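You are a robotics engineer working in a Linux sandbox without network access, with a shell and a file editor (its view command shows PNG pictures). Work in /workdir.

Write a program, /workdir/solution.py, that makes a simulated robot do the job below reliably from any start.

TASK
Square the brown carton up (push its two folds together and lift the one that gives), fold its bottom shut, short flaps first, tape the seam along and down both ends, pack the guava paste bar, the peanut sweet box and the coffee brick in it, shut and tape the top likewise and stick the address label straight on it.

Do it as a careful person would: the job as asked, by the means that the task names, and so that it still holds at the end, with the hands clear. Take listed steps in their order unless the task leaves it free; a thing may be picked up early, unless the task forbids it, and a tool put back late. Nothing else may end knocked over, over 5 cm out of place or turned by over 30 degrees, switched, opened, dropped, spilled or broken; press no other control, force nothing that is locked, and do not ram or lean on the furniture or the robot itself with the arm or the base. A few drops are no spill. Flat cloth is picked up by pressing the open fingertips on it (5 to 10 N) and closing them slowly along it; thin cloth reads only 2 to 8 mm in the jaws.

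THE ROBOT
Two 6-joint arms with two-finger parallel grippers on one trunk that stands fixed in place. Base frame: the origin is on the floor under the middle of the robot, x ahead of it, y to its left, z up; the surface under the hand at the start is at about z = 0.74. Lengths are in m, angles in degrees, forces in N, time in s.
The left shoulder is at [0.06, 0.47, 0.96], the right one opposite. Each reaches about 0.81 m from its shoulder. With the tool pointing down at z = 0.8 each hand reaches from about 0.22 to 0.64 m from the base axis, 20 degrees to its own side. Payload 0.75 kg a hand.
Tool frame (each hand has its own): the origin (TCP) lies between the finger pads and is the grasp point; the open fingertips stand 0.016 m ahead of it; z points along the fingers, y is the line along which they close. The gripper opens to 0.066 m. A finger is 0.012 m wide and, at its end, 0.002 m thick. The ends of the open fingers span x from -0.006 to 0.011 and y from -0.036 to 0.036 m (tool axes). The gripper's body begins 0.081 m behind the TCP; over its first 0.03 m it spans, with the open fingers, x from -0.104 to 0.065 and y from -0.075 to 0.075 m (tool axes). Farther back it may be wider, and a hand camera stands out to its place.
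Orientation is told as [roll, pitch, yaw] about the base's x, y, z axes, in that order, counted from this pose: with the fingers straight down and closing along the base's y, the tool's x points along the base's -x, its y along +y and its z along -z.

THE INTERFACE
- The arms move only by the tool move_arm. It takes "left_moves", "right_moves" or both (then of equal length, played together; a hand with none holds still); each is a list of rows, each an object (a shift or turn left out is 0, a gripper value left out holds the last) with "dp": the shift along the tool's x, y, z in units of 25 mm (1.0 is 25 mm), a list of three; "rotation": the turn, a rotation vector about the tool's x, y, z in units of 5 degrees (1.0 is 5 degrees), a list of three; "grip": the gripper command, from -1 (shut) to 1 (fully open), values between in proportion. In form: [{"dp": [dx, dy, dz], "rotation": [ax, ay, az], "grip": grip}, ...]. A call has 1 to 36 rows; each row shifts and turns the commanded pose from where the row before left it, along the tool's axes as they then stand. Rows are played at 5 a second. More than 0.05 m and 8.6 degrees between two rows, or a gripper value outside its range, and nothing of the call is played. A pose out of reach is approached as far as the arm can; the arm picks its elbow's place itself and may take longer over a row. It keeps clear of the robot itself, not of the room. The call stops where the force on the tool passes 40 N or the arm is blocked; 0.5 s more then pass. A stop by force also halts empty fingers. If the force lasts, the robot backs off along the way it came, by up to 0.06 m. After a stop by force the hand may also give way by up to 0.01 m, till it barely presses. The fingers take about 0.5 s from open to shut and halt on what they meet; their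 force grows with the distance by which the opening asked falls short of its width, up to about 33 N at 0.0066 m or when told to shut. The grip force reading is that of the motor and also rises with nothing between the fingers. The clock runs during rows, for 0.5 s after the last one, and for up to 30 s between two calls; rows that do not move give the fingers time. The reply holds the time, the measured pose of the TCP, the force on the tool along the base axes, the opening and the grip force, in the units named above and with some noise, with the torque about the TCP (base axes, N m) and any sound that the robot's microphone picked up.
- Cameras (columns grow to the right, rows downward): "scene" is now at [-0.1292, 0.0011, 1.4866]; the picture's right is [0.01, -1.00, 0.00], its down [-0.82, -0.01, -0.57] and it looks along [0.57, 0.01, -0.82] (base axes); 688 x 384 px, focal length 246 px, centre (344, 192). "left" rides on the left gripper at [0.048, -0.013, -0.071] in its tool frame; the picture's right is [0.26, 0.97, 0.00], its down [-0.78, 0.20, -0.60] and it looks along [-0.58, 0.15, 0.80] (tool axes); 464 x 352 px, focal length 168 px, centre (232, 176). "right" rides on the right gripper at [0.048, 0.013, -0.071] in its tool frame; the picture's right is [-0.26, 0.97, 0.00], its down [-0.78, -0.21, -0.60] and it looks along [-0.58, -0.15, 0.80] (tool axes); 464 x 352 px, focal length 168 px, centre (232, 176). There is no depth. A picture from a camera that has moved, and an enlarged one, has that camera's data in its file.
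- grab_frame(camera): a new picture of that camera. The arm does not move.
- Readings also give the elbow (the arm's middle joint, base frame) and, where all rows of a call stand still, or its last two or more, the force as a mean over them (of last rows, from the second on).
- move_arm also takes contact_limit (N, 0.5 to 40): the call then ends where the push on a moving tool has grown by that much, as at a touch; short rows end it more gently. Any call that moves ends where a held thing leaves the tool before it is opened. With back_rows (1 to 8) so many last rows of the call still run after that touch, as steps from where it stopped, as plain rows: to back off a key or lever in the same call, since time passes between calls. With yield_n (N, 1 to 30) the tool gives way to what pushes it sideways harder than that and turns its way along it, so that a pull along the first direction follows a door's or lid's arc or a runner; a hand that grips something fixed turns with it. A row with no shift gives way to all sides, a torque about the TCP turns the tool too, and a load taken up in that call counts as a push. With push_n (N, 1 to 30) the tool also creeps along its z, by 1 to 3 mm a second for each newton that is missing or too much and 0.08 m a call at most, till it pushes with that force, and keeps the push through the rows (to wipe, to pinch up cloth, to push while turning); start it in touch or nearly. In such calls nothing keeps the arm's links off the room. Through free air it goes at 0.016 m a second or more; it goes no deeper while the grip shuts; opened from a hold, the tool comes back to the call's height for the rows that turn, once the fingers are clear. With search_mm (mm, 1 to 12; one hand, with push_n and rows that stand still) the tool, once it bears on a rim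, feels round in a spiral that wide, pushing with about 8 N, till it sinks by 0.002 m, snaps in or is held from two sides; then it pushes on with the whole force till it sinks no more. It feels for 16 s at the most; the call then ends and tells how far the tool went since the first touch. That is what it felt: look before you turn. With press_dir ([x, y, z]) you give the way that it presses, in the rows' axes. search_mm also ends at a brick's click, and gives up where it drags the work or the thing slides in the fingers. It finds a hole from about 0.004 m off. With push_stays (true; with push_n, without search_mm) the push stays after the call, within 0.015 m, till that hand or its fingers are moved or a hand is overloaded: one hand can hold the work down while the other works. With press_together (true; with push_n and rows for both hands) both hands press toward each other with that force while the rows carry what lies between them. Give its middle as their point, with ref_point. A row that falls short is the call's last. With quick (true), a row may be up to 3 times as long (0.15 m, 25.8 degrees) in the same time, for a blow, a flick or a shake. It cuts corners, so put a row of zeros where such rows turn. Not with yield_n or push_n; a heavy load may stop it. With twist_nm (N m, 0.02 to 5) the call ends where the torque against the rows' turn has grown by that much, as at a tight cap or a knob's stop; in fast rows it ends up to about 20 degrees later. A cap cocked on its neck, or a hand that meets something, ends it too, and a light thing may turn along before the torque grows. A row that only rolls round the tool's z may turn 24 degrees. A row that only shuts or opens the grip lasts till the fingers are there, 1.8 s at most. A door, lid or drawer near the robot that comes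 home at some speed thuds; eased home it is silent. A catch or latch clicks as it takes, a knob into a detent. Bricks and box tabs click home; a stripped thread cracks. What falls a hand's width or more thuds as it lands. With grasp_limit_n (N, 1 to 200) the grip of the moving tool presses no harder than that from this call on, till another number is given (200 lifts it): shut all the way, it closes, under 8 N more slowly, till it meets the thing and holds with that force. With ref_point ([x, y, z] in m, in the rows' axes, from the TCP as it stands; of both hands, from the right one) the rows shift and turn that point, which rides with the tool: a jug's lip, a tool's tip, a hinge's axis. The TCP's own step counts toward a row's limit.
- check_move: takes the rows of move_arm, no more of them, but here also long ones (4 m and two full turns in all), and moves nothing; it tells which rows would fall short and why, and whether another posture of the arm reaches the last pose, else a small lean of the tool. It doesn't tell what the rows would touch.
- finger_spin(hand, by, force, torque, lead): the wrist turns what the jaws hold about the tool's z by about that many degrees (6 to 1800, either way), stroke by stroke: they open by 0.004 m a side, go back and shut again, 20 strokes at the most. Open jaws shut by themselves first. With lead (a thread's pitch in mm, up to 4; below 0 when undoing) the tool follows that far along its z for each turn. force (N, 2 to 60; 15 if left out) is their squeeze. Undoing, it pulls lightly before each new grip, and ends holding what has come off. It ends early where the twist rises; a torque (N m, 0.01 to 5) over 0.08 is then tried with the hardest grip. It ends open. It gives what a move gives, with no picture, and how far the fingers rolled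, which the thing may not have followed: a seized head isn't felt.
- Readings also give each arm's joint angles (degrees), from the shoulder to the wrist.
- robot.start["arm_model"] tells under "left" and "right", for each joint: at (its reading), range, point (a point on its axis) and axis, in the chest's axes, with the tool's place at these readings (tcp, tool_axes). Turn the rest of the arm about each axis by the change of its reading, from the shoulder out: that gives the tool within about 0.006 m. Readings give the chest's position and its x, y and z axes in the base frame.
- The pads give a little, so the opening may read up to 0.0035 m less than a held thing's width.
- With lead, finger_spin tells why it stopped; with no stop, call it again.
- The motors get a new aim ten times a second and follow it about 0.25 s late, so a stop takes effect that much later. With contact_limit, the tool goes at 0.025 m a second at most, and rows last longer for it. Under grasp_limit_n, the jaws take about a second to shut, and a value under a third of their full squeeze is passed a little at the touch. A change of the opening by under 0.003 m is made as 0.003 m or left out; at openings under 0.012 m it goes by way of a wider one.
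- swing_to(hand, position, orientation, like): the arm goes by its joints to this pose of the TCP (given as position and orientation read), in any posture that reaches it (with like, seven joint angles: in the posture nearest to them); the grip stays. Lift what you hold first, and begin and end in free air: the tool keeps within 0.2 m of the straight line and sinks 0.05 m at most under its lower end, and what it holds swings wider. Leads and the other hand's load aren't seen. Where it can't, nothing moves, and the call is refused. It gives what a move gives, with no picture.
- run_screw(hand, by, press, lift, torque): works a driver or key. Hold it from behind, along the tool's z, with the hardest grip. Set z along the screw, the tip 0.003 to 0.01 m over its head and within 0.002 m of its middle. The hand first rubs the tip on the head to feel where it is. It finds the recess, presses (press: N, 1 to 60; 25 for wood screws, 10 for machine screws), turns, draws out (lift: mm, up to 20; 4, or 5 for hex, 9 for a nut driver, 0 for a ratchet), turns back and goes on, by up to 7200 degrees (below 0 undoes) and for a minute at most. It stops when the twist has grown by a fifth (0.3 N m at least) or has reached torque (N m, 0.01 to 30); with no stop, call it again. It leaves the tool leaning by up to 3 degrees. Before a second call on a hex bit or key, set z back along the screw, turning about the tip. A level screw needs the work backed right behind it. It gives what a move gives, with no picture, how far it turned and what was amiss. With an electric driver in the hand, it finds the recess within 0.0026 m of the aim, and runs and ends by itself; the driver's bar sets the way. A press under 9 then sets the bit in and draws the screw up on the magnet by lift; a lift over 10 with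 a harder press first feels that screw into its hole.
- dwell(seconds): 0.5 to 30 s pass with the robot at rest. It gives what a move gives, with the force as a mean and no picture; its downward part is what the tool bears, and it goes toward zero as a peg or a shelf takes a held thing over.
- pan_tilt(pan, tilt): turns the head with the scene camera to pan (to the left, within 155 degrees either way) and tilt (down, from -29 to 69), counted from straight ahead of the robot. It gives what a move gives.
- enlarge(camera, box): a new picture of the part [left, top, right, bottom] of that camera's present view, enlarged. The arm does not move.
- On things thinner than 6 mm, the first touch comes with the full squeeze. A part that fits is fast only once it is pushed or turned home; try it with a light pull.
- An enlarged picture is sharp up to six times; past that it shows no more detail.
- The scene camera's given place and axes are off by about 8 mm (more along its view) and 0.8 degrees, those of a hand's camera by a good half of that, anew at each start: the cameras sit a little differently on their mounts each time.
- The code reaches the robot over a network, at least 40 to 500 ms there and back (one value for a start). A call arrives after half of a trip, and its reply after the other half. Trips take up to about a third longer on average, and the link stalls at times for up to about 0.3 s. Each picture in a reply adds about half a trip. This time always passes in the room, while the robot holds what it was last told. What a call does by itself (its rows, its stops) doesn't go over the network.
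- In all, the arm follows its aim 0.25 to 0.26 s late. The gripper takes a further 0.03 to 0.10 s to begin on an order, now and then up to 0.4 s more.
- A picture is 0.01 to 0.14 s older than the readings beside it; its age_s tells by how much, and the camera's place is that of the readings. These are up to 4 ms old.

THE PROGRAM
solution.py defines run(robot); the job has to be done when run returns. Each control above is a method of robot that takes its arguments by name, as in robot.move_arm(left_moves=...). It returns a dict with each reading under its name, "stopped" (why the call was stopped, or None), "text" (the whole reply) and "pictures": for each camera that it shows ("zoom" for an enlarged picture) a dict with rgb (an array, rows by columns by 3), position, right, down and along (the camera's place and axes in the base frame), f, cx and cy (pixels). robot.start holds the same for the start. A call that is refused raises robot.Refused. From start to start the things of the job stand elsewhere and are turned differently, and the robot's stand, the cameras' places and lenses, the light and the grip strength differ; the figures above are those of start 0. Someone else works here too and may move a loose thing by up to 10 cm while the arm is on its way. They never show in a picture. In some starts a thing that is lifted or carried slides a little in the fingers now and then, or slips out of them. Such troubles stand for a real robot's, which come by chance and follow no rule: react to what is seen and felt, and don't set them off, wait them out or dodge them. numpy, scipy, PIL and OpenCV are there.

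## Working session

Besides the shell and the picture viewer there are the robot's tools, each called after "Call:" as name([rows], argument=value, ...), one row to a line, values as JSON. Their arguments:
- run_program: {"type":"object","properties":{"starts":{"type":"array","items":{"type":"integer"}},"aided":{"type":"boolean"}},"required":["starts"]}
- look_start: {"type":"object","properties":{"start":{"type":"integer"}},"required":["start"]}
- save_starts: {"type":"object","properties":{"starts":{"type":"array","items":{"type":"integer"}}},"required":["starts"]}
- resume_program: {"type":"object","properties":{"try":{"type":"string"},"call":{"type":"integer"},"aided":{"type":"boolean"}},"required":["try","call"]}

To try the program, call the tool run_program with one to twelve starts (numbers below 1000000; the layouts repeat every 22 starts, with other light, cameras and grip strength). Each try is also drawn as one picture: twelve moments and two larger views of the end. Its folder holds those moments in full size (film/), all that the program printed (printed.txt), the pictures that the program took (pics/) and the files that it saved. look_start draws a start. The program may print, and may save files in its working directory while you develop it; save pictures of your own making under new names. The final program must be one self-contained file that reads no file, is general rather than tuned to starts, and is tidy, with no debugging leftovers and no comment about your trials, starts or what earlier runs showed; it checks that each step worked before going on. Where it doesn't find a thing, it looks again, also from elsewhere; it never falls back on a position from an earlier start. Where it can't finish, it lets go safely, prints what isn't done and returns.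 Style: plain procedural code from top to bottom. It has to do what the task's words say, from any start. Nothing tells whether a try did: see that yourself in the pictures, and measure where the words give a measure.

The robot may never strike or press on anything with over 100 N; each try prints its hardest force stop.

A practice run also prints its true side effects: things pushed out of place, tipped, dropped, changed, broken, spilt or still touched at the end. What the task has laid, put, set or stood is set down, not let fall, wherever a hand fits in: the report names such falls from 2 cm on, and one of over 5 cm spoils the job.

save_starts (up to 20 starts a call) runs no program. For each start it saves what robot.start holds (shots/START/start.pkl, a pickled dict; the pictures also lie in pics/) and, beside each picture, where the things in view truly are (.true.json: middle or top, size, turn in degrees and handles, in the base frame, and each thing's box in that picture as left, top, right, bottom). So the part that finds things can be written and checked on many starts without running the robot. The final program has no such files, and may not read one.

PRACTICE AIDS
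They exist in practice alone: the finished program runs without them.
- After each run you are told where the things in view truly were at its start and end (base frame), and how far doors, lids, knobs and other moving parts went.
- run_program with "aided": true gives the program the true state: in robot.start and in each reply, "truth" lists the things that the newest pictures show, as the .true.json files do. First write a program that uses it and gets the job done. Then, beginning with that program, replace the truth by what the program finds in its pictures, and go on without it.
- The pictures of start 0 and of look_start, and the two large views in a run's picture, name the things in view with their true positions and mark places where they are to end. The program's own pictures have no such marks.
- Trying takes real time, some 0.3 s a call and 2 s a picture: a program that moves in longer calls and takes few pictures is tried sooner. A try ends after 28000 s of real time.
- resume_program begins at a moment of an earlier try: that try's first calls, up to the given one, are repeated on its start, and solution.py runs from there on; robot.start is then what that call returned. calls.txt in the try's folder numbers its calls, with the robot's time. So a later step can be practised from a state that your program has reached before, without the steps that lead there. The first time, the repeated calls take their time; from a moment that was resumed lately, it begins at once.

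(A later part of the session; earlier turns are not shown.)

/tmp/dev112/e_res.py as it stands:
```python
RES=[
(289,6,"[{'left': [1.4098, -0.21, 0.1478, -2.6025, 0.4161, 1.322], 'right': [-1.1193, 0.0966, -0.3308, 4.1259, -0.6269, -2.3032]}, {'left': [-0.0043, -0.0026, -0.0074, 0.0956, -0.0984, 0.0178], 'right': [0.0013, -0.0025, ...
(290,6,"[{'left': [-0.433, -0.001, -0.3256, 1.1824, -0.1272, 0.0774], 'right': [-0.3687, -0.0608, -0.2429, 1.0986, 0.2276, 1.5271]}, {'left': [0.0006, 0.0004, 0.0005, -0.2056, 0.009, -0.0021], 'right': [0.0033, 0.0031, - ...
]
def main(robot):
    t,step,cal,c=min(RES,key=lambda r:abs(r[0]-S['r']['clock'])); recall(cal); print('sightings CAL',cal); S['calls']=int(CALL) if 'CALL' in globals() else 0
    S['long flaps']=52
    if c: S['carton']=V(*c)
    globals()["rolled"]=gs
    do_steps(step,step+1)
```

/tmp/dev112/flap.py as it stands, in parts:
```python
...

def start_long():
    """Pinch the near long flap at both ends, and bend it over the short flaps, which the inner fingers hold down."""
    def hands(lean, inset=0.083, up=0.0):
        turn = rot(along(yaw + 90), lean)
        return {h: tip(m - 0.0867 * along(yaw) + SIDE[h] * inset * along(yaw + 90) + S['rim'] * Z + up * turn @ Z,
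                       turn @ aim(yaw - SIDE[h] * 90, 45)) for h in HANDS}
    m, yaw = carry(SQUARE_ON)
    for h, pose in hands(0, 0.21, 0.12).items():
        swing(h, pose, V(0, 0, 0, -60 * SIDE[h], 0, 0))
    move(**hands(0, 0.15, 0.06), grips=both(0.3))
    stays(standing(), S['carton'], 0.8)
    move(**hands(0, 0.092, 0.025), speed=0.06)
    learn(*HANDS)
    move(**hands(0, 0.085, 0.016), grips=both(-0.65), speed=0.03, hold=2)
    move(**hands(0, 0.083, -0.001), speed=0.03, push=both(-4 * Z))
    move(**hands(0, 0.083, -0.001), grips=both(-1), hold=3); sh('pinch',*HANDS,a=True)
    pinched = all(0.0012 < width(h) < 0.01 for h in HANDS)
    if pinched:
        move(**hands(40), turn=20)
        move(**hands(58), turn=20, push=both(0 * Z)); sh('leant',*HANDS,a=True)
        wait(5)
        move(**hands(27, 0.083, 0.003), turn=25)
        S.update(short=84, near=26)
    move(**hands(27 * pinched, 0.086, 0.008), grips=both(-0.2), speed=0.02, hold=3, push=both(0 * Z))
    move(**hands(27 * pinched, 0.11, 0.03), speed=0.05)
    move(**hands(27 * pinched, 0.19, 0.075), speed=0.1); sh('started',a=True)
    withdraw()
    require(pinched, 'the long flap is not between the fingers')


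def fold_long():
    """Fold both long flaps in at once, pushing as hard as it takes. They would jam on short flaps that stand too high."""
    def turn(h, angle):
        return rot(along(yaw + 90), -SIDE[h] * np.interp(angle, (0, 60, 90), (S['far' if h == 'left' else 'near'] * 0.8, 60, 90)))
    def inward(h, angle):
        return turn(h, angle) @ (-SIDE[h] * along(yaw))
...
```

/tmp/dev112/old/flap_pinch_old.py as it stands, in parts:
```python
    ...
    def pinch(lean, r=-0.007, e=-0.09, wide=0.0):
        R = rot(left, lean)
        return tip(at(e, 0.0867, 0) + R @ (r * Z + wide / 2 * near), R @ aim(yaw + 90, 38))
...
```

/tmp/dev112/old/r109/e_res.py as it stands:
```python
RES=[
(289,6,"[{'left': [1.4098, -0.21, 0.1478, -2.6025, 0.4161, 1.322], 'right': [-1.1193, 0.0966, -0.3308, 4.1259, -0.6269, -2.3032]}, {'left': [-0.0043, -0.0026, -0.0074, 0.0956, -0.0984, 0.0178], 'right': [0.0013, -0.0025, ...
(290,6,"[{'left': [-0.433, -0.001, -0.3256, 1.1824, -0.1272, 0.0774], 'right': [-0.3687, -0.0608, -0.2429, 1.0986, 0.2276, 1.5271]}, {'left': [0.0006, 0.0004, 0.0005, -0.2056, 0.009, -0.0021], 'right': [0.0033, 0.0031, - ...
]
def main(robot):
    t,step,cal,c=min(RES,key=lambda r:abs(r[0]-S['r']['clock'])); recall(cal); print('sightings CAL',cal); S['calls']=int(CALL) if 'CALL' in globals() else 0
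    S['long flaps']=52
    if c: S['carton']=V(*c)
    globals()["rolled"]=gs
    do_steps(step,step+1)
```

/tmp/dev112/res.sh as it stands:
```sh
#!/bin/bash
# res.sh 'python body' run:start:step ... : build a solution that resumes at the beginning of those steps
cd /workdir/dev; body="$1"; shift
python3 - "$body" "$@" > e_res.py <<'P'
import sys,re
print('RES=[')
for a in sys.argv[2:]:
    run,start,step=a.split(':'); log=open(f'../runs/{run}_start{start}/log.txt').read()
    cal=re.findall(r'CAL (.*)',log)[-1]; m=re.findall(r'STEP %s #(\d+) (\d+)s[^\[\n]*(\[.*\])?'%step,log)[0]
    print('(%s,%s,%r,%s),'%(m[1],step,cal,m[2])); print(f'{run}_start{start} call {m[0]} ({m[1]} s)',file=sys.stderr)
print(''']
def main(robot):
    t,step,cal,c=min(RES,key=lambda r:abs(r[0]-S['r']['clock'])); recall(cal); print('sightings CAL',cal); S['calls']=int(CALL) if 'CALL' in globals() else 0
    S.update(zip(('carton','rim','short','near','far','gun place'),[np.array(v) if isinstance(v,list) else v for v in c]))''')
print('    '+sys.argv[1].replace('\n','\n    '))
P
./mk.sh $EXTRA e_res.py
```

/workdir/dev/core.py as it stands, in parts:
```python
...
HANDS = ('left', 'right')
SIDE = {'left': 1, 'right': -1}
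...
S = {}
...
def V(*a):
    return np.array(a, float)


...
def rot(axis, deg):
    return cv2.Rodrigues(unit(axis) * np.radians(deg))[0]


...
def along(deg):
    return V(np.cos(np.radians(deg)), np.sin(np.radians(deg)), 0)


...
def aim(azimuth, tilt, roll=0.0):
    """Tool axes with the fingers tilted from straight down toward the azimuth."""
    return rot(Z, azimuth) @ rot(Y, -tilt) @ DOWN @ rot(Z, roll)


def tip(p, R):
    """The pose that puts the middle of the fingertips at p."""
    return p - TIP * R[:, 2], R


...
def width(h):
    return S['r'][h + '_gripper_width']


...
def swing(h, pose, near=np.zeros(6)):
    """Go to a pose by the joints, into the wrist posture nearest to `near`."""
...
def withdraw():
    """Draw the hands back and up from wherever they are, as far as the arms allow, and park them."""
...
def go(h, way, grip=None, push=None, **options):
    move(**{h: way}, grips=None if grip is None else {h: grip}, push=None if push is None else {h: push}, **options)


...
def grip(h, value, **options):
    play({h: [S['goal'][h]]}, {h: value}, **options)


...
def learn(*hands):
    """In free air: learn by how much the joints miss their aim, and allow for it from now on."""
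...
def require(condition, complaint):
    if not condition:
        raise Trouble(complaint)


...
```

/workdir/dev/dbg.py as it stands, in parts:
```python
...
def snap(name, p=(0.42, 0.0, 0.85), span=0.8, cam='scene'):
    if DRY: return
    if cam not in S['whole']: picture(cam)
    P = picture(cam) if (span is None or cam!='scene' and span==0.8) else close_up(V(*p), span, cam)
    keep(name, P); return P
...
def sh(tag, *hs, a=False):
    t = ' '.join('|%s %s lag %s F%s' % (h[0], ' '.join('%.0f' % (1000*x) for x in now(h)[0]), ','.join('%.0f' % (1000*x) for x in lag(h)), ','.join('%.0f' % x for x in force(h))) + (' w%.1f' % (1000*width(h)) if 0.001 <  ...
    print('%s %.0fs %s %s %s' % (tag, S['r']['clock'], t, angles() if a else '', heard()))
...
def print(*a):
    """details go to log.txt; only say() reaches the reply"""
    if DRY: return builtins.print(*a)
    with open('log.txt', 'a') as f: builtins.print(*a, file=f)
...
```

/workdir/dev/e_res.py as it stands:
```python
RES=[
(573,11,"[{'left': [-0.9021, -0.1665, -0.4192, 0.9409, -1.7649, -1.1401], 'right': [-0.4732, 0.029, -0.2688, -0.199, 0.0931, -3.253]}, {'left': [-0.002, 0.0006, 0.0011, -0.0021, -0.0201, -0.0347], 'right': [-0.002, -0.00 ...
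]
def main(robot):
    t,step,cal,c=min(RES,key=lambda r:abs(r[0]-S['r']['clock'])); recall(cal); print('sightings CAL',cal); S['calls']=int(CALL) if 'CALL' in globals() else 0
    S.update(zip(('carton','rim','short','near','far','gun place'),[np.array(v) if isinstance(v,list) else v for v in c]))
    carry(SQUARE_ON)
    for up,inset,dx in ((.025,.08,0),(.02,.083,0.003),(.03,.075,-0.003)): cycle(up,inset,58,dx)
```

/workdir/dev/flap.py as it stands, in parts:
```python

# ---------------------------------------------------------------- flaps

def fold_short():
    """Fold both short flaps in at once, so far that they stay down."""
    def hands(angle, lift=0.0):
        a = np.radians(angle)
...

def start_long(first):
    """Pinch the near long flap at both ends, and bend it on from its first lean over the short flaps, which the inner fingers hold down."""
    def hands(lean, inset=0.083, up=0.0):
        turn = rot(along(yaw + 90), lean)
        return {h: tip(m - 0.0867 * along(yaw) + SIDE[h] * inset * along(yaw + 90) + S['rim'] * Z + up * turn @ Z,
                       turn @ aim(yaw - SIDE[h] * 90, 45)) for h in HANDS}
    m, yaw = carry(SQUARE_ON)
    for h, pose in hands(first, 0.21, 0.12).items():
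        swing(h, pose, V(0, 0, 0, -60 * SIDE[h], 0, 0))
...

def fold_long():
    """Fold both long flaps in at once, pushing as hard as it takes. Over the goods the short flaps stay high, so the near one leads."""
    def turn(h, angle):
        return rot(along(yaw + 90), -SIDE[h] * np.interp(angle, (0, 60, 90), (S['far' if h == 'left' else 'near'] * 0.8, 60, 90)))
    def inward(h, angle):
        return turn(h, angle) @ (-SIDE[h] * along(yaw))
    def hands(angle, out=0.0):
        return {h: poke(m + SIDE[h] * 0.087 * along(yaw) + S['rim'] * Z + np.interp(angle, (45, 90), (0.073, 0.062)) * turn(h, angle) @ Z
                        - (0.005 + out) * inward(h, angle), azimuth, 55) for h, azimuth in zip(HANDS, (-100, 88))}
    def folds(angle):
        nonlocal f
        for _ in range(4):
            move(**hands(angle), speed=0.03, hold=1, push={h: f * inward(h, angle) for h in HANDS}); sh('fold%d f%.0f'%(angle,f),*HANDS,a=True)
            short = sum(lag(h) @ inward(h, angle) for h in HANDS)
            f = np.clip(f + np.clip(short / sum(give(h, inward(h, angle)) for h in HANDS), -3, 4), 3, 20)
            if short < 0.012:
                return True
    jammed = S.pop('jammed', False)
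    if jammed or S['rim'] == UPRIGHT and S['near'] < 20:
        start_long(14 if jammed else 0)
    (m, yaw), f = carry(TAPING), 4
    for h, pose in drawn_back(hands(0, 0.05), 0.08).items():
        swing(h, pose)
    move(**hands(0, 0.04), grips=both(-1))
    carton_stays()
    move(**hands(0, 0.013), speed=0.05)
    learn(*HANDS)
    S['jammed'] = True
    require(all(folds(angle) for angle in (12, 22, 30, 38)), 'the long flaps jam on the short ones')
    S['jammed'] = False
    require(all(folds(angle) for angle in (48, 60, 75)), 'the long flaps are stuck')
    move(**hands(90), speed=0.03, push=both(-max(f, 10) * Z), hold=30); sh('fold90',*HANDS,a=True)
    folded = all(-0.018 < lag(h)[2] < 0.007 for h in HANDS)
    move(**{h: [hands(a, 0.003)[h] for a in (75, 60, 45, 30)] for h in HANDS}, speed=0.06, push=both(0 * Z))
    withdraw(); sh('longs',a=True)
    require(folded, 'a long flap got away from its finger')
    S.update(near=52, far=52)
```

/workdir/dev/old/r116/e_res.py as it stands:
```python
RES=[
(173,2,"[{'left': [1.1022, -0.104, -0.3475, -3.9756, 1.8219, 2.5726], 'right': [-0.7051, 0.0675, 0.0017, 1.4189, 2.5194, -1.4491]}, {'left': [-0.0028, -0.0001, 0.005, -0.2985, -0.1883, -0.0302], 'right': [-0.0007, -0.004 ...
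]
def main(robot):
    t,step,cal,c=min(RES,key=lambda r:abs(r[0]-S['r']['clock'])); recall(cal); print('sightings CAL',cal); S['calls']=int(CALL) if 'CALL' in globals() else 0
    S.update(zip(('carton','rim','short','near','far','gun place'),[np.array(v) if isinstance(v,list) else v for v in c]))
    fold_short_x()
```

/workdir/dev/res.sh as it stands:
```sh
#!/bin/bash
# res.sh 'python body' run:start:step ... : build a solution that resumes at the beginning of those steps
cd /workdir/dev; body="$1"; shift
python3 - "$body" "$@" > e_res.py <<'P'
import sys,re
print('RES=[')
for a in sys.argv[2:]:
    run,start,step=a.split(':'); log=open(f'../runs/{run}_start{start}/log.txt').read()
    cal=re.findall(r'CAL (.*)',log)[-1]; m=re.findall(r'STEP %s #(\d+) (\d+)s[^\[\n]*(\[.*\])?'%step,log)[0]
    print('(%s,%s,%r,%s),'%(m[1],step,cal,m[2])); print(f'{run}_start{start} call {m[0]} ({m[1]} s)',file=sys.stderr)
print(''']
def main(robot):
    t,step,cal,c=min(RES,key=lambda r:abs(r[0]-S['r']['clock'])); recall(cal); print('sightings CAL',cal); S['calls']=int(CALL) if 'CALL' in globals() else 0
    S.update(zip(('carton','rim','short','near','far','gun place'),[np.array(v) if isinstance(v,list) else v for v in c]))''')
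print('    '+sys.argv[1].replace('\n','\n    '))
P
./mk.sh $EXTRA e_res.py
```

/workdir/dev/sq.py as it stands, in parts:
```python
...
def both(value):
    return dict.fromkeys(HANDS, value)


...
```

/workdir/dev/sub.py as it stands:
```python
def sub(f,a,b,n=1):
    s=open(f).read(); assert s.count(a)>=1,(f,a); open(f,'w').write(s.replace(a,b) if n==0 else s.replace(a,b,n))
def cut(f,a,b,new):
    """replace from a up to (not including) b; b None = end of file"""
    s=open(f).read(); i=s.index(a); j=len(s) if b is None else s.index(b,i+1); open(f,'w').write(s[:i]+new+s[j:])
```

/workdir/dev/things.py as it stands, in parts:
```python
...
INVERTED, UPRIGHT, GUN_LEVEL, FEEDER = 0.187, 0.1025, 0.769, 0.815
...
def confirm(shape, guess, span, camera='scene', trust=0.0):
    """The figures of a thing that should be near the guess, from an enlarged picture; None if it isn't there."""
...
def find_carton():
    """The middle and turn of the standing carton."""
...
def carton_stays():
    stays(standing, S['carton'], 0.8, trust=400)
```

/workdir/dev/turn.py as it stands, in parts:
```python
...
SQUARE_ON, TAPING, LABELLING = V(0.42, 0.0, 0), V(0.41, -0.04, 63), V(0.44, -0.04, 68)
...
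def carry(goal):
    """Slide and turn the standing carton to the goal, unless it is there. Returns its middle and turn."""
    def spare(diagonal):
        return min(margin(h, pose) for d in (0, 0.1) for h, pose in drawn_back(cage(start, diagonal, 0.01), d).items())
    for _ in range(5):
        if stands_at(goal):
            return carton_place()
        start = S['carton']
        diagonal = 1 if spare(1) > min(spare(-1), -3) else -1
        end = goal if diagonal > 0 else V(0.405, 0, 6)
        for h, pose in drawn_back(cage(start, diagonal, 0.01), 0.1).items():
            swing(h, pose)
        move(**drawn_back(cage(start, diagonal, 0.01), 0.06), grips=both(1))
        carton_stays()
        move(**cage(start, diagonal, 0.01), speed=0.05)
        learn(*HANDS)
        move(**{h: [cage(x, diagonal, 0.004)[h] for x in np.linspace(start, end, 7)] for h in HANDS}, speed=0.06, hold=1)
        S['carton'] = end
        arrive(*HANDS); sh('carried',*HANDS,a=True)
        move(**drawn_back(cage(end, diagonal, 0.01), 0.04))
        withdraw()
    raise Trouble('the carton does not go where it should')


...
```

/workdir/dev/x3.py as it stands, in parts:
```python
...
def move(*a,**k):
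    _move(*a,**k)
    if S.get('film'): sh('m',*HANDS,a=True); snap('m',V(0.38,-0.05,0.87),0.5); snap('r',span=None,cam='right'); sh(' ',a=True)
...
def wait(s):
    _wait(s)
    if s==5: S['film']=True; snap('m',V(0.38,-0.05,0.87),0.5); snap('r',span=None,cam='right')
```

Call:
resume_program(try="125_start50", call=396, aided=true)

```text
start 50: the program ran to its end; ended at 593 s after 19 calls; force stops 1, the hardest at 40 N; side effects: yd carton back top is still touched; yd guava does not stay where it was left; picture: runs/134_start50/film.png
truly, at the start (base frame, m): brown carton middle [0.461, 0.108, 0.742], turned -82.0 degrees; guava paste bar middle [0.322, 0.361, 0.759], turned 90.0 degrees; brown carton inside top [0.417, 0.102, 0.828], turned -82.0 degrees; peanut sweet box middle [0.41, 0.406, 0.759], turned 96.0 degrees; coffee brick middle [0.54, 0.374, 0.761], turned 62.0 degrees; address label middle [0.533, -0.461, 0.815], turned -83.0 degrees; brown carton back bottom flap middle [0.392, -0.073, 0.752], turned to 0.0 degrees (shut 90.0, open 0.0); brown carton back wall middle [0.485, -0.06, 0.752], turned to 178.0 degrees (shut 90.0, open 0.0); brown carton front bottom flap middle [0.368, 0.095, 0.742], turned to 0.0 degrees (shut 90.0, open 0.0); brown carton left bottom flap middle [0.367, 0.13, 0.749], turned to 0.0 degrees (shut 90.0, open 0.0); brown carton left wall middle [0.456, 0.143, 0.749], turned to 2.0 degrees (shut 90.0, open 0.0); brown carton back top flap middle [0.578, -0.047, 0.752], turned to 0.0 degrees (shut 90.0, open 0.0); red tape gun middle [0.485, -0.266, 0.769], turned -11.0 degrees; brown carton left top flap middle [0.545, 0.156, 0.749], turned to 0.0 degrees (shut 90.0, open 0.0); brown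 carton front top flap middle [0.554, 0.122, 0.742], turned to 0.0 degrees (shut 90.0, open 0.0)
truly, at the end (base frame, m): brown carton middle [0.525, -0.001, 0.791], turned -93.0 degrees; coffee brick middle [0.445, 0.002, 0.78], turned -3.0 degrees; address label middle [0.533, -0.461, 0.815], turned -83.0 degrees; brown carton right top flap middle [0.449, -0.076, 0.864], turned to 78.3 degrees (shut 90.0, open 0.0); brown carton left top flap middle [0.457, 0.083, 0.863], turned to 79.5 degrees (shut 90.0, open 0.0); brown carton back top flap middle [0.386, 0.007, 0.917], turned to 13.6 degrees (shut 90.0, open 0.0); brown carton left wall middle [0.447, 0.126, 0.81], turned to 90.1 degrees (shut 90.0, open 0.0); brown carton right wall middle [0.434, -0.118, 0.81], turned to 90.1 degrees (shut 90.0, open 0.0); brown carton back wall middle [0.356, 0.009, 0.829], turned to 89.9 degrees (shut 90.0, open 0.0); brown carton left bottom flap middle [0.435, 0.083, 0.764], turned to 89.8 degrees (shut 90.0, open 0.0); brown carton front top flap middle [0.547, -0.002, 0.882], turned to -1.2 degrees (shut 90.0, open 0.0); brown carton front bottom flap middle [0.472, 0.002, 0.751], turned to 90.0 degrees (shut 90.0, open 0.0); red tape gun middle [0.494, -0.272, 0.769], turned -13.0 degrees; leaflet middle [0.777, -0.048, 0.873], turned -94.0 degrees; label feeder middle [0.559, -0.458, 0.777], turned -83.0 degrees
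truly, parts that move: brown carton back bottom flap turns from 90 (shut) to 0 (open) degrees: 0 at the start, 0 to 0 on the way, 0 at the end; brown carton back wall turns from 90 (shut) to 0 (open) degrees: 178 at the start, 89.2 to 178 on the way, 89.9 at the end; brown carton front bottom flap turns from 90 (shut) to 0 (open) degrees: 0 at the start, 0 to 90.1 on the way, 90 at the end; brown carton left bottom flap turns from 90 (shut) to 0 (open) degrees: 0 at the start, 0 to 89.8 on the way, 89.8 at the end; brown carton left wall turns from 90 (shut) to 0 (open) degrees: 2 at the start, 2 to 90.8 on the way, 90.1 at the end; brown carton back top flap turns from 90 (shut) to 0 (open) degrees: 0 at the start, -0.3 to 13.6 on the way, 13.6 at the end; brown carton left top flap turns from 90 (shut) to 0 (open) degrees: 0 at the start, 0 to 79.5 on the way, 79.5 at the end; brown carton front top flap turns from 90 (shut) to 0 (open) degrees: 0 at the start, -1.2 to 0 on the way, -1.2 at the end
ABORT step None Trouble('a move was cut short (stopped in row 2 (right hand): the force on the tool passed its limit at 40 N (the readings are from after the stop))') cycle:1750
```

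```bash
cd /workdir/dev; cut -c1-170 ../runs/134_start50/log.txt | tail -n +3 | grep -v seen | sed 's/np.float64//g' | head -50
```

```text
CYCLE up 25 inset 80 top 58 dx 0 first 0
pinch 586s |l 345 100 874 lag 3,-1,4 F-4,3,5 w2.5 |r 338 -85 874 lag 1,2,4 F-0,0,2 w2.5 ltf=78 rtf=77 br[510, 0, 792] -92.0 
l10 587s  btf=7 ltf=78 rtf=77 br[512, -1, 792] -93.0 
   [((9.0), 2.5, (-0.41)), ((9.0), 2.5, (-0.41))]
l14 588s  btf=10 ltf=78 rtf=77 br[513, -1, 792] -93.0 
   [((13.0), 2.7, (-0.48)), ((13.0), 2.7, (-0.41))]
l18 589s  btf=11 ltf=78 rtf=77 br[514, 0, 792] -93.0 
   [((16.0), 3.0, (-0.66)), ((16.0), 3.0, (-0.6))]
l22 590s  btf=12 ltf=78 rtf=77 br[515, 0, 792] -93.0 
   [((19.0), 3.5, (-1.23)), ((18.0), 3.5, (-1.74))]
l28 590s  btf=13 ltf=78 rtf=77 br[518, -1, 792] -93.0 
   [((22.0), 3.7, (-2.35)), ((22.0), 4.0, (-2.74))]
  stop: row 2 (right hand): passed its limit at 40 N 
ABORT step None Trouble('a move was cut short (stopped in row 2 (right hand): the force on the tool passed its limit at 40 N (the readings are from after the stop))') cyc
```

```bash
cd /workdir/dev
python3 - <<'P'
from sub import *
cut('flap.py',"def start_long(first):","def fold_long():",'''def start_long():
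    """Pinch the near long flap at both ends, and bend it over the short flaps, which the inner fingers hold down.
    Those would stay wedged there, so each hand in turn takes a higher hold before they let go."""
    def hands(lean, inset=0.08, up=0.003):
        turn = rot(along(yaw + 90), lean)
        return {h: tip(m - 0.0867 * along(yaw) + SIDE[h] * inset * along(yaw + 90) + S['rim'] * Z + up * turn @ Z,
                       turn @ aim(yaw - SIDE[h] * 90, 45)) for h in HANDS}
    m, yaw = carry(SQUARE_ON)
    for h, pose in hands(S['near'], 0.21, 0.12).items():
        swing(h, pose, V(0, 0, 0, -60 * SIDE[h], 0, 0))
    move(**hands(S['near'], 0.15, 0.06), grips=both(0.6))
    carton_stays()
    move(**hands(S['near'], 0.089, 0.029), speed=0.06)
    learn(*HANDS)
    move(**hands(S['near'], 0.082, 0.02), grips=both(-0.65), speed=0.03, hold=2)
    move(**hands(S['near']), speed=0.03, push=both(-4 * Z))
    move(**S['goal'], grips=both(-1), hold=3); sh('pinch',*HANDS,a=True)
    pinched = all(0.0012 < width(h) < 0.01 for h in HANDS)
    if pinched:
        move(**hands(40), turn=20)
        move(**hands(58), turn=20, push=both(0 * Z)); sh('leant',*HANDS,a=True)
        wait(2)
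        for h in HANDS:
            grip(h, -0.6)
            go(h, hands(57, up=0.035)[h], speed=0.04, hold=1)
            grip(h, -1)
        move(**hands(31, up=0.035), turn=25); sh('back',*HANDS,a=True)
        S['near'] = 26
    move(**S['goal'], grips=both(0.3), hold=3, push=both(0 * Z))
    move(**hands(S['near'], 0.17, 0.08), speed=0.08); sh('started',a=True)
    withdraw()
    require(pinched, 'the long flap is not between the fingers')


''')
sub('flap.py',"(S['far' if h == 'left' else 'near'] * 0.8, 60, 90)","(0.8 * first[h], 60, 90)")
sub('flap.py',"""    jammed = S.pop('jammed', False)
    if jammed or S['rim'] == UPRIGHT and S['near'] < 20:
        start_long(14 if jammed else 0)
    (m, yaw), f = carry(TAPING), 4
""","""    if S['near'] < 20 and (S['near'] or S['rim'] == UPRIGHT):
        start_long()
    (m, yaw), first, f = carry(TAPING), {'left': S['far'], 'right': S['near']}, 4
""")
sub('flap.py',"    S['jammed'] = True\n","    S['near'] = JAMMED\n")
sub('flap.py',"    S['jammed'] = False\n","    S.update(near=20, far=20)\n")
sub('flap.py',"# ---------------------------------------------------------------- flaps\n","# ---------------------------------------------------------------- flaps\n\nJAMMED = 7\n\n")
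sub('flap.py',"    if S['near'] < 20 and (S['near'] or S['rim'] == UPRIGHT):","    if S['near'] == JAMMED or S['near'] == 0 and S['rim'] == UPRIGHT:")
sub('turn.py',"end = goal if diagonal > 0 else V(0.405, 0, 6)","end = goal + np.clip(goal[2] - start[2], -5, 0) * Z if diagonal > 0 else V(0.405, 0, 6)")
P
grep -n "jammed\|'near'" *.py | grep -v "^x\|^e\|^k" | cut -c1-170; cat dry.py | head -40
```

```text
dbg.py:82:        print('STEP %d #%d %.0fs %s %s' % (k, S['calls'], S['r']['clock'], what, plain([S[k] for k in ('carton','rim','short','near','far','gun place') if k in 
dry.py:20:        if S.get('step',0)>1 or W.get('stood'): H=S['rim']+(0.085 if min(S['near'],S['far'])<50 else 0.055 if S['near']<60 else 0); O['BOX']=(V(*S['carton'][:2]
flap.py:52:    for h, pose in hands(S['near'], 0.21, 0.12).items():
flap.py:54:    move(**hands(S['near'], 0.15, 0.06), grips=both(0.6))
flap.py:56:    move(**hands(S['near'], 0.089, 0.029), speed=0.06)
flap.py:58:    move(**hands(S['near'], 0.082, 0.02), grips=both(-0.65), speed=0.03, hold=2)
flap.py:59:    move(**hands(S['near']), speed=0.03, push=both(-4 * Z))
flap.py:71:        S['near'] = 26
flap.py:73:    move(**hands(S['near'], 0.17, 0.08), speed=0.08); sh('started',a=True)
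flap.py:95:    if S['near'] == JAMMED or S['near'] == 0 and S['rim'] == UPRIGHT:
flap.py:97:    (m, yaw), first, f = carry(TAPING), {'left': S['far'], 'right': S['near']}, 4
flap.py:104:    S['near'] = JAMMED
tape.py:211:    done = S['near'] == 90 and taped()
things.py:80:    return carton(S['rim'], S['short'], max(S['near'], shut), max(S['far'], shut))(x, y, yaw)
things.py:93:            S['near'] = S['far'] = max(S['far'], min(x[3], 90))
# python3 dry.py [first last] [starts...] : dry-run ../solution.py on saved layouts: reach margins and clearances
import sys,pickle,collections,glob,json,traceback
exec(open('/workdir/solution.py').read()); exec(open('lay.py').read())
DRY=True
FINGER=lambda w:[V(x*(0.006+0.23*d),s*(w/2+k*(0.002+0.45*d)),TIP-d) for d in (0,0.015,0.03,0.05,0.07) for x in (-1,1) for s in (-1,1) for k in (0,1)]
BODY=[V(x,y,z) for x in (-0.02,0.02) for y in np.linspace(-0.075,0.075,5) for z in (-0.081,-0.111)]+[V(x,y,z) for x in (-0.11,-0.085,-0.06,0.035,0.065) for y in (-0.022,0.022) for z in (-0.081,-0.13)]+[V(0.03*np.cos(a),0.03*np.sin(a),z) for a in np.arange(6)*1.047 for z in (-0.15,-0.2)]
def boxd(pts,c,R,size):
    d=np.abs((pts-c)@R)-size/2; return (np.linalg.norm(np.maximum(d,0),axis=1)+np.minimum(d.max(1),0)).min()
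def obstacles():
    O={}
    for n in GOODS:
        if n in W: O[n[:6]]=(V(*W[n][:2],TABLE+GOODS[n][1][2]/2),rot(Z,W[n][2]),GOODS[n][1])
    if 'gun' in W and not W.get('holding gun'):
        G=rot(Z,W['gun'][2]); c=V(*W['gun'][:2],0.769)
        O['roll']=(c+G@V(0.0355,0.011,0),G,V(0.104,0.058)); O['handle']=(c+G@V(-0.089,-0.017,0),G,V(0.128,0.02,0.03)); O['nose']=(c+G@V(0.11,-0.035,0),G,V(0.09,0.05,0.055))
    O['feeder']=(V(*W['label'][:2],0.777)+0.026*along(W['label'][2]),rot(Z,W['label'][2]),V(0.118,0.12,0.075))
    if 'leaflet' in W: O['leaflet']=(W['leaflet'],rot(Y,32),V(0.01,0.44,0.31))
    if 'carton' in S and S.get('step',0) in (6,7,8) and any(f.name in('pick','draw_near') for f in traceback.extract_stack()): O['carton']=(V(*S['carton'][:2],TABLE+0.094),rot(Z,S['carton'][2]),V(0.177,0.247,0.188))
    if W.get('swinging'):
        if S.get('step',0)>1 or W.get('stood'): H=S['rim']+(0.085 if min(S['near'],S['far'])<50 else 0.055 if S['near']<60 else 0); O['BOX']=(V(*S['carton'][:2],TABLE+H/2),rot(Z,S['carton'][2]),V(0.177,0.247,H))
        elif len(W['tube'])==4: O['BOX']=(V(*W['tube'][:2],TABLE+0.088),rot(Z,W['tube'][2]),V(0.272,0.247,0.177))
    return O
def check_reach(h,pose,q):
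    Q[h].append([margin(h,pose,q),*q]); pts=pose[0]+np.array(FINGER(WID[h])+BODY)@pose[1].T
    for n,(c,R,size) in obstacles().items():
        if len(size)==2:
            d=np.stack([np.linalg.norm((pts-c)[:,:2],axis=1)-size[0]/2,np.abs((pts-c)[:,2])-size[1]/2],1); d=(np.linalg.norm(np.maximum(d,0),axis=1)+np.minimum(d.max(1),0)).min()
        else: d=boxd(pts,c,R,size)
        C[h,n]=min(C.get((h,n),1),d)
    C[h,'table']=min(C.get((h,'table'),1),pts[len(pts)-len(BODY):,2].min()-TABLE)
def caller():
    f=[f for f in traceback.extract_stack() if f.name not in ('withdraw','play','move','go','shift','move_arm','grip','swing','swing_to','glide','press','roll','clamped','carried','caller','park','report')][-1]; return f
def report(kind=''):
    f=caller(); out=[]
    for h,L in Q.items():
        L=np.array(L); i=L[:,0].argmin(); j=np.abs(np.diff(L[:,4])).max() if len(L)>1 else 0
        if L[i,0]<LIM or j>25: out.append('%s m=%.0f q=%s dq4=%.0f'%(h[0],L[i,0],L[i,1:].round().astype(int),j))
    for (h,n),d in C.items():
        if d<(0.035 if n=='BOX' else 0.015 if kind else GAP) and not (f.name in('pick','draw_near','place') and n==W.get('item','')[:6]) and not (f.name in ('take_gun','lay_gun') and n=='handle'): out.append('%s-%s %.0f'%(h[0],n,1000*d))
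    if out: OUT.append('%s:%d%s %s'%(f.name,f.lineno,kind,' | '.join(out)))
```

```bash
cd /workdir/dev; ./res.sh "S['rim']=UPRIGHT+1e-9; do_steps(11,11)" 125:50:11
```

```text
125_start50 call 396 (573 s)
```

Call:
resume_program(try="125_start50", call=396, aided=true)

```text
start 50: the program ran to its end; ended at 1010 s after 295 calls; force stops 0; side effects: none; picture: runs/135_start50/film.png
truly, at the start (base frame, m): brown carton middle [0.461, 0.108, 0.742], turned -82.0 degrees; guava paste bar middle [0.322, 0.361, 0.759], turned 90.0 degrees; brown carton inside top [0.417, 0.102, 0.828], turned -82.0 degrees; peanut sweet box middle [0.41, 0.406, 0.759], turned 96.0 degrees; coffee brick middle [0.54, 0.374, 0.761], turned 62.0 degrees; address label middle [0.533, -0.461, 0.815], turned -83.0 degrees; brown carton back bottom flap middle [0.392, -0.073, 0.752], turned to 0.0 degrees (shut 90.0, open 0.0); brown carton back wall middle [0.485, -0.06, 0.752], turned to 178.0 degrees (shut 90.0, open 0.0); brown carton front bottom flap middle [0.368, 0.095, 0.742], turned to 0.0 degrees (shut 90.0, open 0.0); brown carton left bottom flap middle [0.367, 0.13, 0.749], turned to 0.0 degrees (shut 90.0, open 0.0); brown carton left wall middle [0.456, 0.143, 0.749], turned to 2.0 degrees (shut 90.0, open 0.0); brown carton back top flap middle [0.578, -0.047, 0.752], turned to 0.0 degrees (shut 90.0, open 0.0); red tape gun middle [0.485, -0.266, 0.769], turned -11.0 degrees; brown carton left top flap middle [0.545, 0.156, 0.749], turned to 0.0 degrees (shut 90.0, open 0.0); brown carton front top flap middle [0.554, 0.122, 0.742], turned to 0.0 degrees (shut 90.0, open 0.0)
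truly, at the end (base frame, m): brown carton middle [0.441, 0.043, 0.792], turned -27.0 degrees; guava paste bar middle [0.487, -0.053, 0.766], turned 62.0 degrees; coffee brick middle [0.413, -0.024, 0.764], turned 63.0 degrees; address label middle [0.533, -0.461, 0.815], turned -83.0 degrees; label feeder middle [0.559, -0.458, 0.777], turned -83.0 degrees; red tape gun middle [0.491, -0.324, 0.769], turned -4.0 degrees
truly, parts that move: brown carton back bottom flap turns from 90 (shut) to 0 (open) degrees: 0 at the start, 0 to 90.2 on the way, 90.1 at the end; brown carton back wall turns from 90 (shut) to 0 (open) degrees: 178 at the start, 89.1 to 178 on the way, 89.9 at the end; brown carton front bottom flap turns from 90 (shut) to 0 (open) degrees: 0 at the start, 0 to 90.2 on the way, 90 at the end; brown carton left bottom flap turns from 90 (shut) to 0 (open) degrees: 0 at the start, 0 to 89.8 on the way, 89.7 at the end; brown carton left wall turns from 90 (shut) to 0 (open) degrees: 2 at the start, 2 to 90.9 on the way, 90.1 at the end; brown carton back top flap turns from 90 (shut) to 0 (open) degrees: 0 at the start, -0.3 to 90.3 on the way, 52.1 at the end; brown carton left top flap turns from 90 (shut) to 0 (open) degrees: 0 at the start, 0 to 111.2 on the way, 87.5 at the end; brown carton front top flap turns from 90 (shut) to 0 (open) degrees: 0 at the start, -1.2 to 90.3 on the way, 52.1 at the end
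TROUBLE #28 616s a move was cut short (stopped in row 2 (left hand): the arm was blocked (hand on something outside)) | fold_long:1123 <genexpr>:1123 folds:1108
TROUBLE #108 733s a move was cut short (stopped in row 2 (left hand): the arm was blocked (hand on something outside)) | fold_long:1123 <genexpr>:1123 folds:1108
TROUBLE #169 821s a move was cut short (left hand out of reach, approached as far as the arm can) | fold_long:1115 carry:981
TROUBLE #203 870s a move was cut short (stopped in row 2 (left hand): the arm was blocked (hand on something outside)) | fold_long:1123 <genexpr>:1123 folds:1108
ALL DONE 1010s
```

```bash
cd /workdir/dev; cut -c1-170 ../runs/135_start50/log.txt | tail -n +3 | grep -v "seen stays" | head -50
```

```text
   seen brown5 scene [430   3  -3] moved [2 0 0] vis 0.96 col 0.99 spilt 0.08
carried 590s |l 342 82 832 lag -1,-2,-1 F-2,11,1 |r 476 -164 832 lag -2,5,1 F-8,-14,2 ltf=78 rtf=77 br[454, 35, 792] -31.0 
   seen brown5 scene [408 -38  61] moved [-2  2 -2] vis 0.87 col 0.96 spilt 0.02
fold12 f4 611s |l 454 45 926 lag -6,-3,-2 F-3,8,3 |r 370 -120 921 lag 1,3,3 F-10,-11,2 btf=8 ftf=7 ltf=78 rtf=77 br[444, 44, 792] -29.0 
fold22 f6 612s |l 460 43 924 lag -18,-12,-3 F-2,12,3 |r 374 -111 919 lag 2,5,2 F-15,-17,6 btf=11 ftf=11 ltf=78 rtf=77 br[448, 49, 792] -31.0 
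fold22 f10 614s |l 460 44 924 lag -19,-12,-3 F2,14,2 |r 375 -110 918 lag 2,4,3 F-16,-20,6 btf=12 ftf=11 ltf=78 rtf=77 br[448, 49, 792] -31.0 
fold22 f14 615s |l 460 43 925 lag -19,-12,-4 F7,13,4 |r 375 -110 918 lag 2,3,3 F-16,-21,7 btf=12 ftf=11 ltf=78 rtf=77 br[448, 49, 792] -31.0 
  stop: row 2 (left hand): the arm was blocked (hand on something outside)
TROUBLE #28 616s a move was cut short (stopped in row 2 (left hand): the arm was blocked (hand on something outside)) | fold_long:1123 <genexpr>:1123 folds:1108
at 616s |l 466 47 925 lag 0,0,0 F2,1,0 |r 375 -110 917 lag 0,0,0 F-0,-3,0  
   seen brown5 scene [415 -22  58] moved [ 7 16 -3] vis 0.90 col 0.96 spilt 0.05
carried 641s |l 502 124 826 lag -3,-6,5 F8,5,-5 |r 342 -118 834 lag -0,1,-1 F-1,-8,2 ltf=78 rtf=77 br[504, 11, 792] -86.0 
   seen brown5 scene [422   2   2] moved [2 2 7] vis 0.95 col 0.99 spilt 0.05
pinch 664s |l 333 91 855 lag 2,-1,2 F0,-0,7 w3.2 |r 340 -91 855 lag 1,-1,1 F1,-0,8 w3.0 btf=5 ltf=95 rtf=94 br[503, 9, 792] -88.0 
leant 668s |l 348 91 858 lag -4,-1,-8 F-7,6,16 w2.5 |r 355 -91 858 lag -4,-0,-8 F-5,-3,14 w2.5 btf=53 ltf=109 rtf=103 br[504, 9, 792] -88.0 
back 680s |l 359 93 883 lag -2,-3,-2 F7,-5,-3 w2.5 |r 359 -93 872 lag 3,1,10 F11,7,-12 w2.5 btf=27 ltf=85 rtf=85 br[511, 7, 792] -88.0 
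started 685s  btf=13 ltf=79 rtf=82 br[519, -65, 790] -81.0 
   seen brown5 scene [ 394 -187   66] moved [ -29 -188   64] vis 0.94 col 0.96 spilt 0.56
   seen brown5 scene [ 359 -181   -3  -10] moved [-27  17  11 -10] vis 0.94 col 0.98 spilt 0.03
   seen brown5 scene [ 359 -181   -2   -6] moved [0 0 0 4] vis 0.94 col 0.98 spilt 0.03
carried 711s |l 342 82 832 lag -2,-2,-1 F2,4,1 |r 475 -163 830 lag -1,4,3 F-2,-10,-3 btf=5 ltf=76 rtf=70 in[412, -41, 748] -30.0 
   seen brown5 scene [409 -37  60] moved [-1  3 -3] vis 0.87 col 0.94 spilt 0.04
fold12 f4 730s |l 469 61 922 lag -20,-19,2 F4,10,1 |r 382 -104 916 lag -1,5,2 F-14,-18,6 btf=7 ftf=7 ltf=76 rtf=70 in[410, -13, 748] -30.0 
fold12 f8 732s |l 470 61 923 lag -21,-19,1 F5,13,0 |r 382 -104 916 lag -1,5,2 F-14,-20,7 btf=8 ftf=7 ltf=76 rtf=71 in[411, -13, 748] -30.0 
  stop: row 2 (left hand): the arm was blocked (hand on something outside)
TROUBLE #108 733s a move was cut short (stopped in row 2 (left hand): the arm was blocked (hand on something outside)) | fold_long:1123 <genexpr>:1123 folds:1108
at 733s |l 473 63 924 lag 0,0,0 F2,-0,1 |r 383 -104 916 lag 0,0,0 F1,-2,2  
   seen brown5 scene [419 -15  59] moved [11 22 -1] vis 0.90 col 0.97 spilt 0.05
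carried 758s |l 500 123 826 lag -1,-5,5 F11,2,-2 |r 342 -118 834 lag -0,1,-1 F0,-6,1 btf=7 ltf=76 rtf=71 in[421, 4, 748] -87.0 
   seen brown5 scene [429   2   2] moved [9 2 7] vis 0.95 col 0.99 spilt 0.07
pinch 782s |l 339 90 854 lag 1,-0,2 F-1,2,8 w3.0 |r 347 -93 855 lag 1,1,1 F-0,-2,6 w3.0 btf=8 ltf=96 rtf=93 in[423, 4, 748] -87.0 
leant 786s |l 355 90 857 lag -4,-0,-8 F-6,6,16 w2.5 |r 362 -93 857 lag -5,1,-7 F-6,-6,14 w2.5 btf=53 ltf=109 rtf=107 in[423, 4, 749] -87.0 
back 798s |l 362 91 878 lag 0,-0,4 F9,-6,-7 w2.5 |r 367 -92 877 lag 2,0,5 F10,7,-7 w2.5 btf=26 ltf=84 rtf=84 in[427, 4, 756] -88.0 
started 803s  btf=14 ltf=80 rtf=82 br[529, -66, 790] -82.0 
   seen brown5 scene [ 398 -206  109] moved [ -31 -208  107] vis 0.95 col 0.95 spilt 0.42
   seen brown5 scene [ 368 -195   -2   -2] moved [-28  15  11  -2] vis 0.94 col 0.98 spilt 0.02
   seen brown5 scene [ 368 -195   -2   -2] moved [0 0 0 0] vis 0.94 col 0.98 spilt 0.02
  !reach left [ 0.3094 -0.019   0.8328] [ -63.   30.  107.  176.    3. -176.]
[('left hand out of reach, approached as far as the arm can', "row 4 (row 4: the arm can't take that pose from this posture; short by 0.006 m and 2.0 degrees)")]
  stop: left hand out of reach, approached as far as the arm can
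TROUBLE #169 821s a move was cut short (left hand out of reach, approached as far as the arm can) | fold_long:1115 carry:981
at 821s |l 306 -49 834 lag 0,0,0 F3,-8,-6 |r 443 -297 832 lag 0,0,0 F-8,-5,3  
   seen brown5 scene [ 373 -173   -1] moved [ 5 22  1] vis 0.94 col 0.99 spilt 0.02
carried 848s |l 337 77 834 lag 3,3,-3 F-4,10,3 |r 478 -161 833 lag -4,1,0 F6,-6,-1 btf=6 ltf=76 rtf=70 in[410, -42, 748] -26.0 
   seen brown5 scene [411 -40  63] moved [1 0 0] vis 0.86 col 0.94 spilt 0.06
fold12 f4 867s |l 467 60 923 lag -19,-19,1 F-1,13,2 |r 386 -109 915 lag -1,6,3 F-13,-18,4 btf=8 ftf=7 ltf=76 rtf=70 in[411, -16, 748] -28.0 
fold12 f8 868s |l 468 60 925 lag -21,-19,-1 F4,14,2 |r 387 -109 915 lag -2,6,3 F-15,-21,4 btf=8 ftf=7 ltf=76 rtf=70 in[411, -15, 748] -28.0 
fold12 f12 869s |l 468 59 926 lag -21,-18,-2 F4,18,3 |r 387 -109 915 lag -2,6,3 F-12,-21,5 btf=8 ftf=7 ltf=76 rtf=70 in[411, -15, 748] -28.0 
  stop: row 2 (left hand): the arm was blocked (hand on something outside)
TROUBLE #203 870s a move was cut short (stopped in row 2 (left hand): the arm was blocked (hand on something outside)) | fold_long:1123 <genexpr>:1123 folds:1108
```

```bash
cd /workdir/dev
cat > x5.py <<'E'
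def cycle(dx=0.0, dz=0.0, top=52, restore=True):
    def hands(lean, gap=0.03, up=0.0, inset=0.088):
        turn = rot(along(yaw + 90), lean)
        return {h: tip(m - (0.07 - dx) * along(yaw) + SIDE[h] * inset * along(yaw + 90) + (S['rim'] + dz) * Z + turn @ (up * Z - gap / 2 * along(yaw)),
                       turn @ aim(yaw - SIDE[h] * 90, 38)) for h in HANDS}
    def pinch(lean, inset, up):
        turn = rot(along(yaw + 90), lean)
        return {h: tip(m - 0.0867 * along(yaw) + SIDE[h] * inset * along(yaw + 90) + S['rim'] * Z + up * turn @ Z, turn @ aim(yaw - SIDE[h] * 90, 45)) for h in HANDS}
    print('CYCLE dx %.0f dz %.0f top %d' % (1000 * dx, 1000 * dz, top))
    m, yaw = find_carton()
    if not S.get('there'):
        for h, pose in hands(0, up=0.12, inset=0.21).items():
            swing(h, pose, V(0, 0, 0, -60 * SIDE[h], 0, 0))
    S['there'] = True
    move(**hands(0, up=0.06, inset=0.15), grips=both(0.03 / 0.033 - 1))
    move(**hands(0, up=0.024, inset=0.095), speed=0.06)
    learn(*HANDS)
    move(**hands(0), speed=0.03, push=both(-4 * Z)); sh('down',*HANDS,a=True)
    move(**hands(30), turn=20); sh('l30',*HANDS,a=True)
    move(**hands(top), turn=20); sh('leant',*HANDS,a=True)
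    move(**hands(top, 0.012), grips=both(0.012 / 0.033 - 1), hold=3); sh('shut',*HANDS,a=True)
    wait(3)
    move(**hands(top, 0.044), grips=both(0.044 / 0.033 - 1), push=both(0 * Z), speed=0.05, hold=2); sh('open',*HANDS,a=True)
    move(**hands(35, 0.044, 0.03, 0.1), speed=0.05)
    move(**hands(30, 0.044, 0.07, 0.17), speed=0.08); sh('out',*HANDS,a=True)
    last = S['near'] = 26
    x = confirm(standing, S['carton'], 0.8, trust=400)
    if x is None or np.linalg.norm((x - S['carton'])[:2]) > 0.03:
        snap('hook'); raise SystemExit('hooked')
    m, yaw = find_carton()
    move(**pinch(last, 0.15, 0.06)); move(**pinch(last, 0.088, 0.026), speed=0.08)
    move(**S['goal'], grips=both(-1), hold=3)
    move(**pinch(-22, 0.088, 0.026), turn=30); wait(2)
    move(**pinch(0, 0.088, 0.026), turn=30)
    move(**S['goal'], grips=both(0.3), hold=3); sh('restored',a=True)
    S['near'] = 0
    move(**pinch(0, 0.15, 0.06)); move(**pinch(0, 0.21, 0.12))
E
EXTRA=x5.py ./res.sh 'carry(SQUARE_ON)
for a in ((0,0),(.004,0),(-.004,-.003),(0,.003)): cycle(*a)' 125:50:11
```

```text
125_start50 call 396 (573 s)
```

Call:
resume_program(try="125_start50", call=396, aided=true)

```text
start 50: the program ran to its end; ended at 716 s after 94 calls; force stops 0; side effects: none; picture: runs/136_start50/film.png
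truly, at the start (base frame, m): brown carton middle [0.461, 0.108, 0.742], turned -82.0 degrees; guava paste bar middle [0.322, 0.361, 0.759], turned 90.0 degrees; brown carton inside top [0.417, 0.102, 0.828], turned -82.0 degrees; peanut sweet box middle [0.41, 0.406, 0.759], turned 96.0 degrees; coffee brick middle [0.54, 0.374, 0.761], turned 62.0 degrees; address label middle [0.533, -0.461, 0.815], turned -83.0 degrees; brown carton back bottom flap middle [0.392, -0.073, 0.752], turned to 0.0 degrees (shut 90.0, open 0.0); brown carton back wall middle [0.485, -0.06, 0.752], turned to 178.0 degrees (shut 90.0, open 0.0); brown carton front bottom flap middle [0.368, 0.095, 0.742], turned to 0.0 degrees (shut 90.0, open 0.0); brown carton left bottom flap middle [0.367, 0.13, 0.749], turned to 0.0 degrees (shut 90.0, open 0.0); brown carton left wall middle [0.456, 0.143, 0.749], turned to 2.0 degrees (shut 90.0, open 0.0); brown carton back top flap middle [0.578, -0.047, 0.752], turned to 0.0 degrees (shut 90.0, open 0.0); red tape gun middle [0.485, -0.266, 0.769], turned -11.0 degrees; brown carton left top flap middle [0.545, 0.156, 0.749], turned to 0.0 degrees (shut 90.0, open 0.0); brown carton front top flap middle [0.554, 0.122, 0.742], turned to 0.0 degrees (shut 90.0, open 0.0)
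truly, at the end (base frame, m): brown carton middle [0.552, -0.014, 0.792], turned -98.0 degrees; coffee brick middle [0.476, -0.004, 0.764], turned -7.0 degrees; address label middle [0.533, -0.461, 0.815], turned -83.0 degrees; brown carton right top flap middle [0.457, -0.081, 0.849], turned to 76.8 degrees (shut 90.0, open 0.0); brown carton left top flap middle [0.476, 0.078, 0.849], turned to 77.5 degrees (shut 90.0, open 0.0); brown carton right wall middle [0.45, -0.122, 0.792], turned to 90.9 degrees (shut 90.0, open 0.0); brown carton left wall middle [0.482, 0.119, 0.792], turned to 90.9 degrees (shut 90.0, open 0.0); brown carton back top flap middle [0.381, 0.011, 0.886], turned to 0.3 degrees (shut 90.0, open 0.0); red tape gun middle [0.494, -0.272, 0.769], turned -13.0 degrees; brown carton left bottom flap middle [0.476, 0.077, 0.745], turned to 89.7 degrees (shut 90.0, open 0.0); brown carton back wall middle [0.38, 0.011, 0.792], turned to 89.1 degrees (shut 90.0, open 0.0); brown carton front top flap middle [0.553, -0.014, 0.886], turned to -1.1 degrees (shut 90.0, open 0.0); brown carton back bottom flap middle [0.423, 0.006, 0.742], turned to 90.0 degrees (shut 90.0, open 0.0); label feeder middle [0.559, -0.458, 0.777], turned -83.0 degrees
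truly, parts that move: brown carton back bottom flap turns from 90 (shut) to 0 (open) degrees: 0 at the start, 0 to 90 on the way, 90 at the end; brown carton back wall turns from 90 (shut) to 0 (open) degrees: 178 at the start, 89.1 to 178 on the way, 89.1 at the end; brown carton front bottom flap turns from 90 (shut) to 0 (open) degrees: 0 at the start, 0 to 90.1 on the way, 90 at the end; brown carton left bottom flap turns from 90 (shut) to 0 (open) degrees: 0 at the start, 0 to 89.8 on the way, 89.7 at the end; brown carton left wall turns from 90 (shut) to 0 (open) degrees: 2 at the start, 2 to 90.9 on the way, 90.9 at the end; brown carton back top flap turns from 90 (shut) to 0 (open) degrees: 0 at the start, -21.2 to 53.7 on the way, 0.3 at the end; brown carton left top flap turns from 90 (shut) to 0 (open) degrees: 0 at the start, 0 to 110.6 on the way, 77.5 at the end; brown carton front top flap turns from 90 (shut) to 0 (open) degrees: 0 at the start, -1.2 to 0 on the way, -1.1 at the end
```

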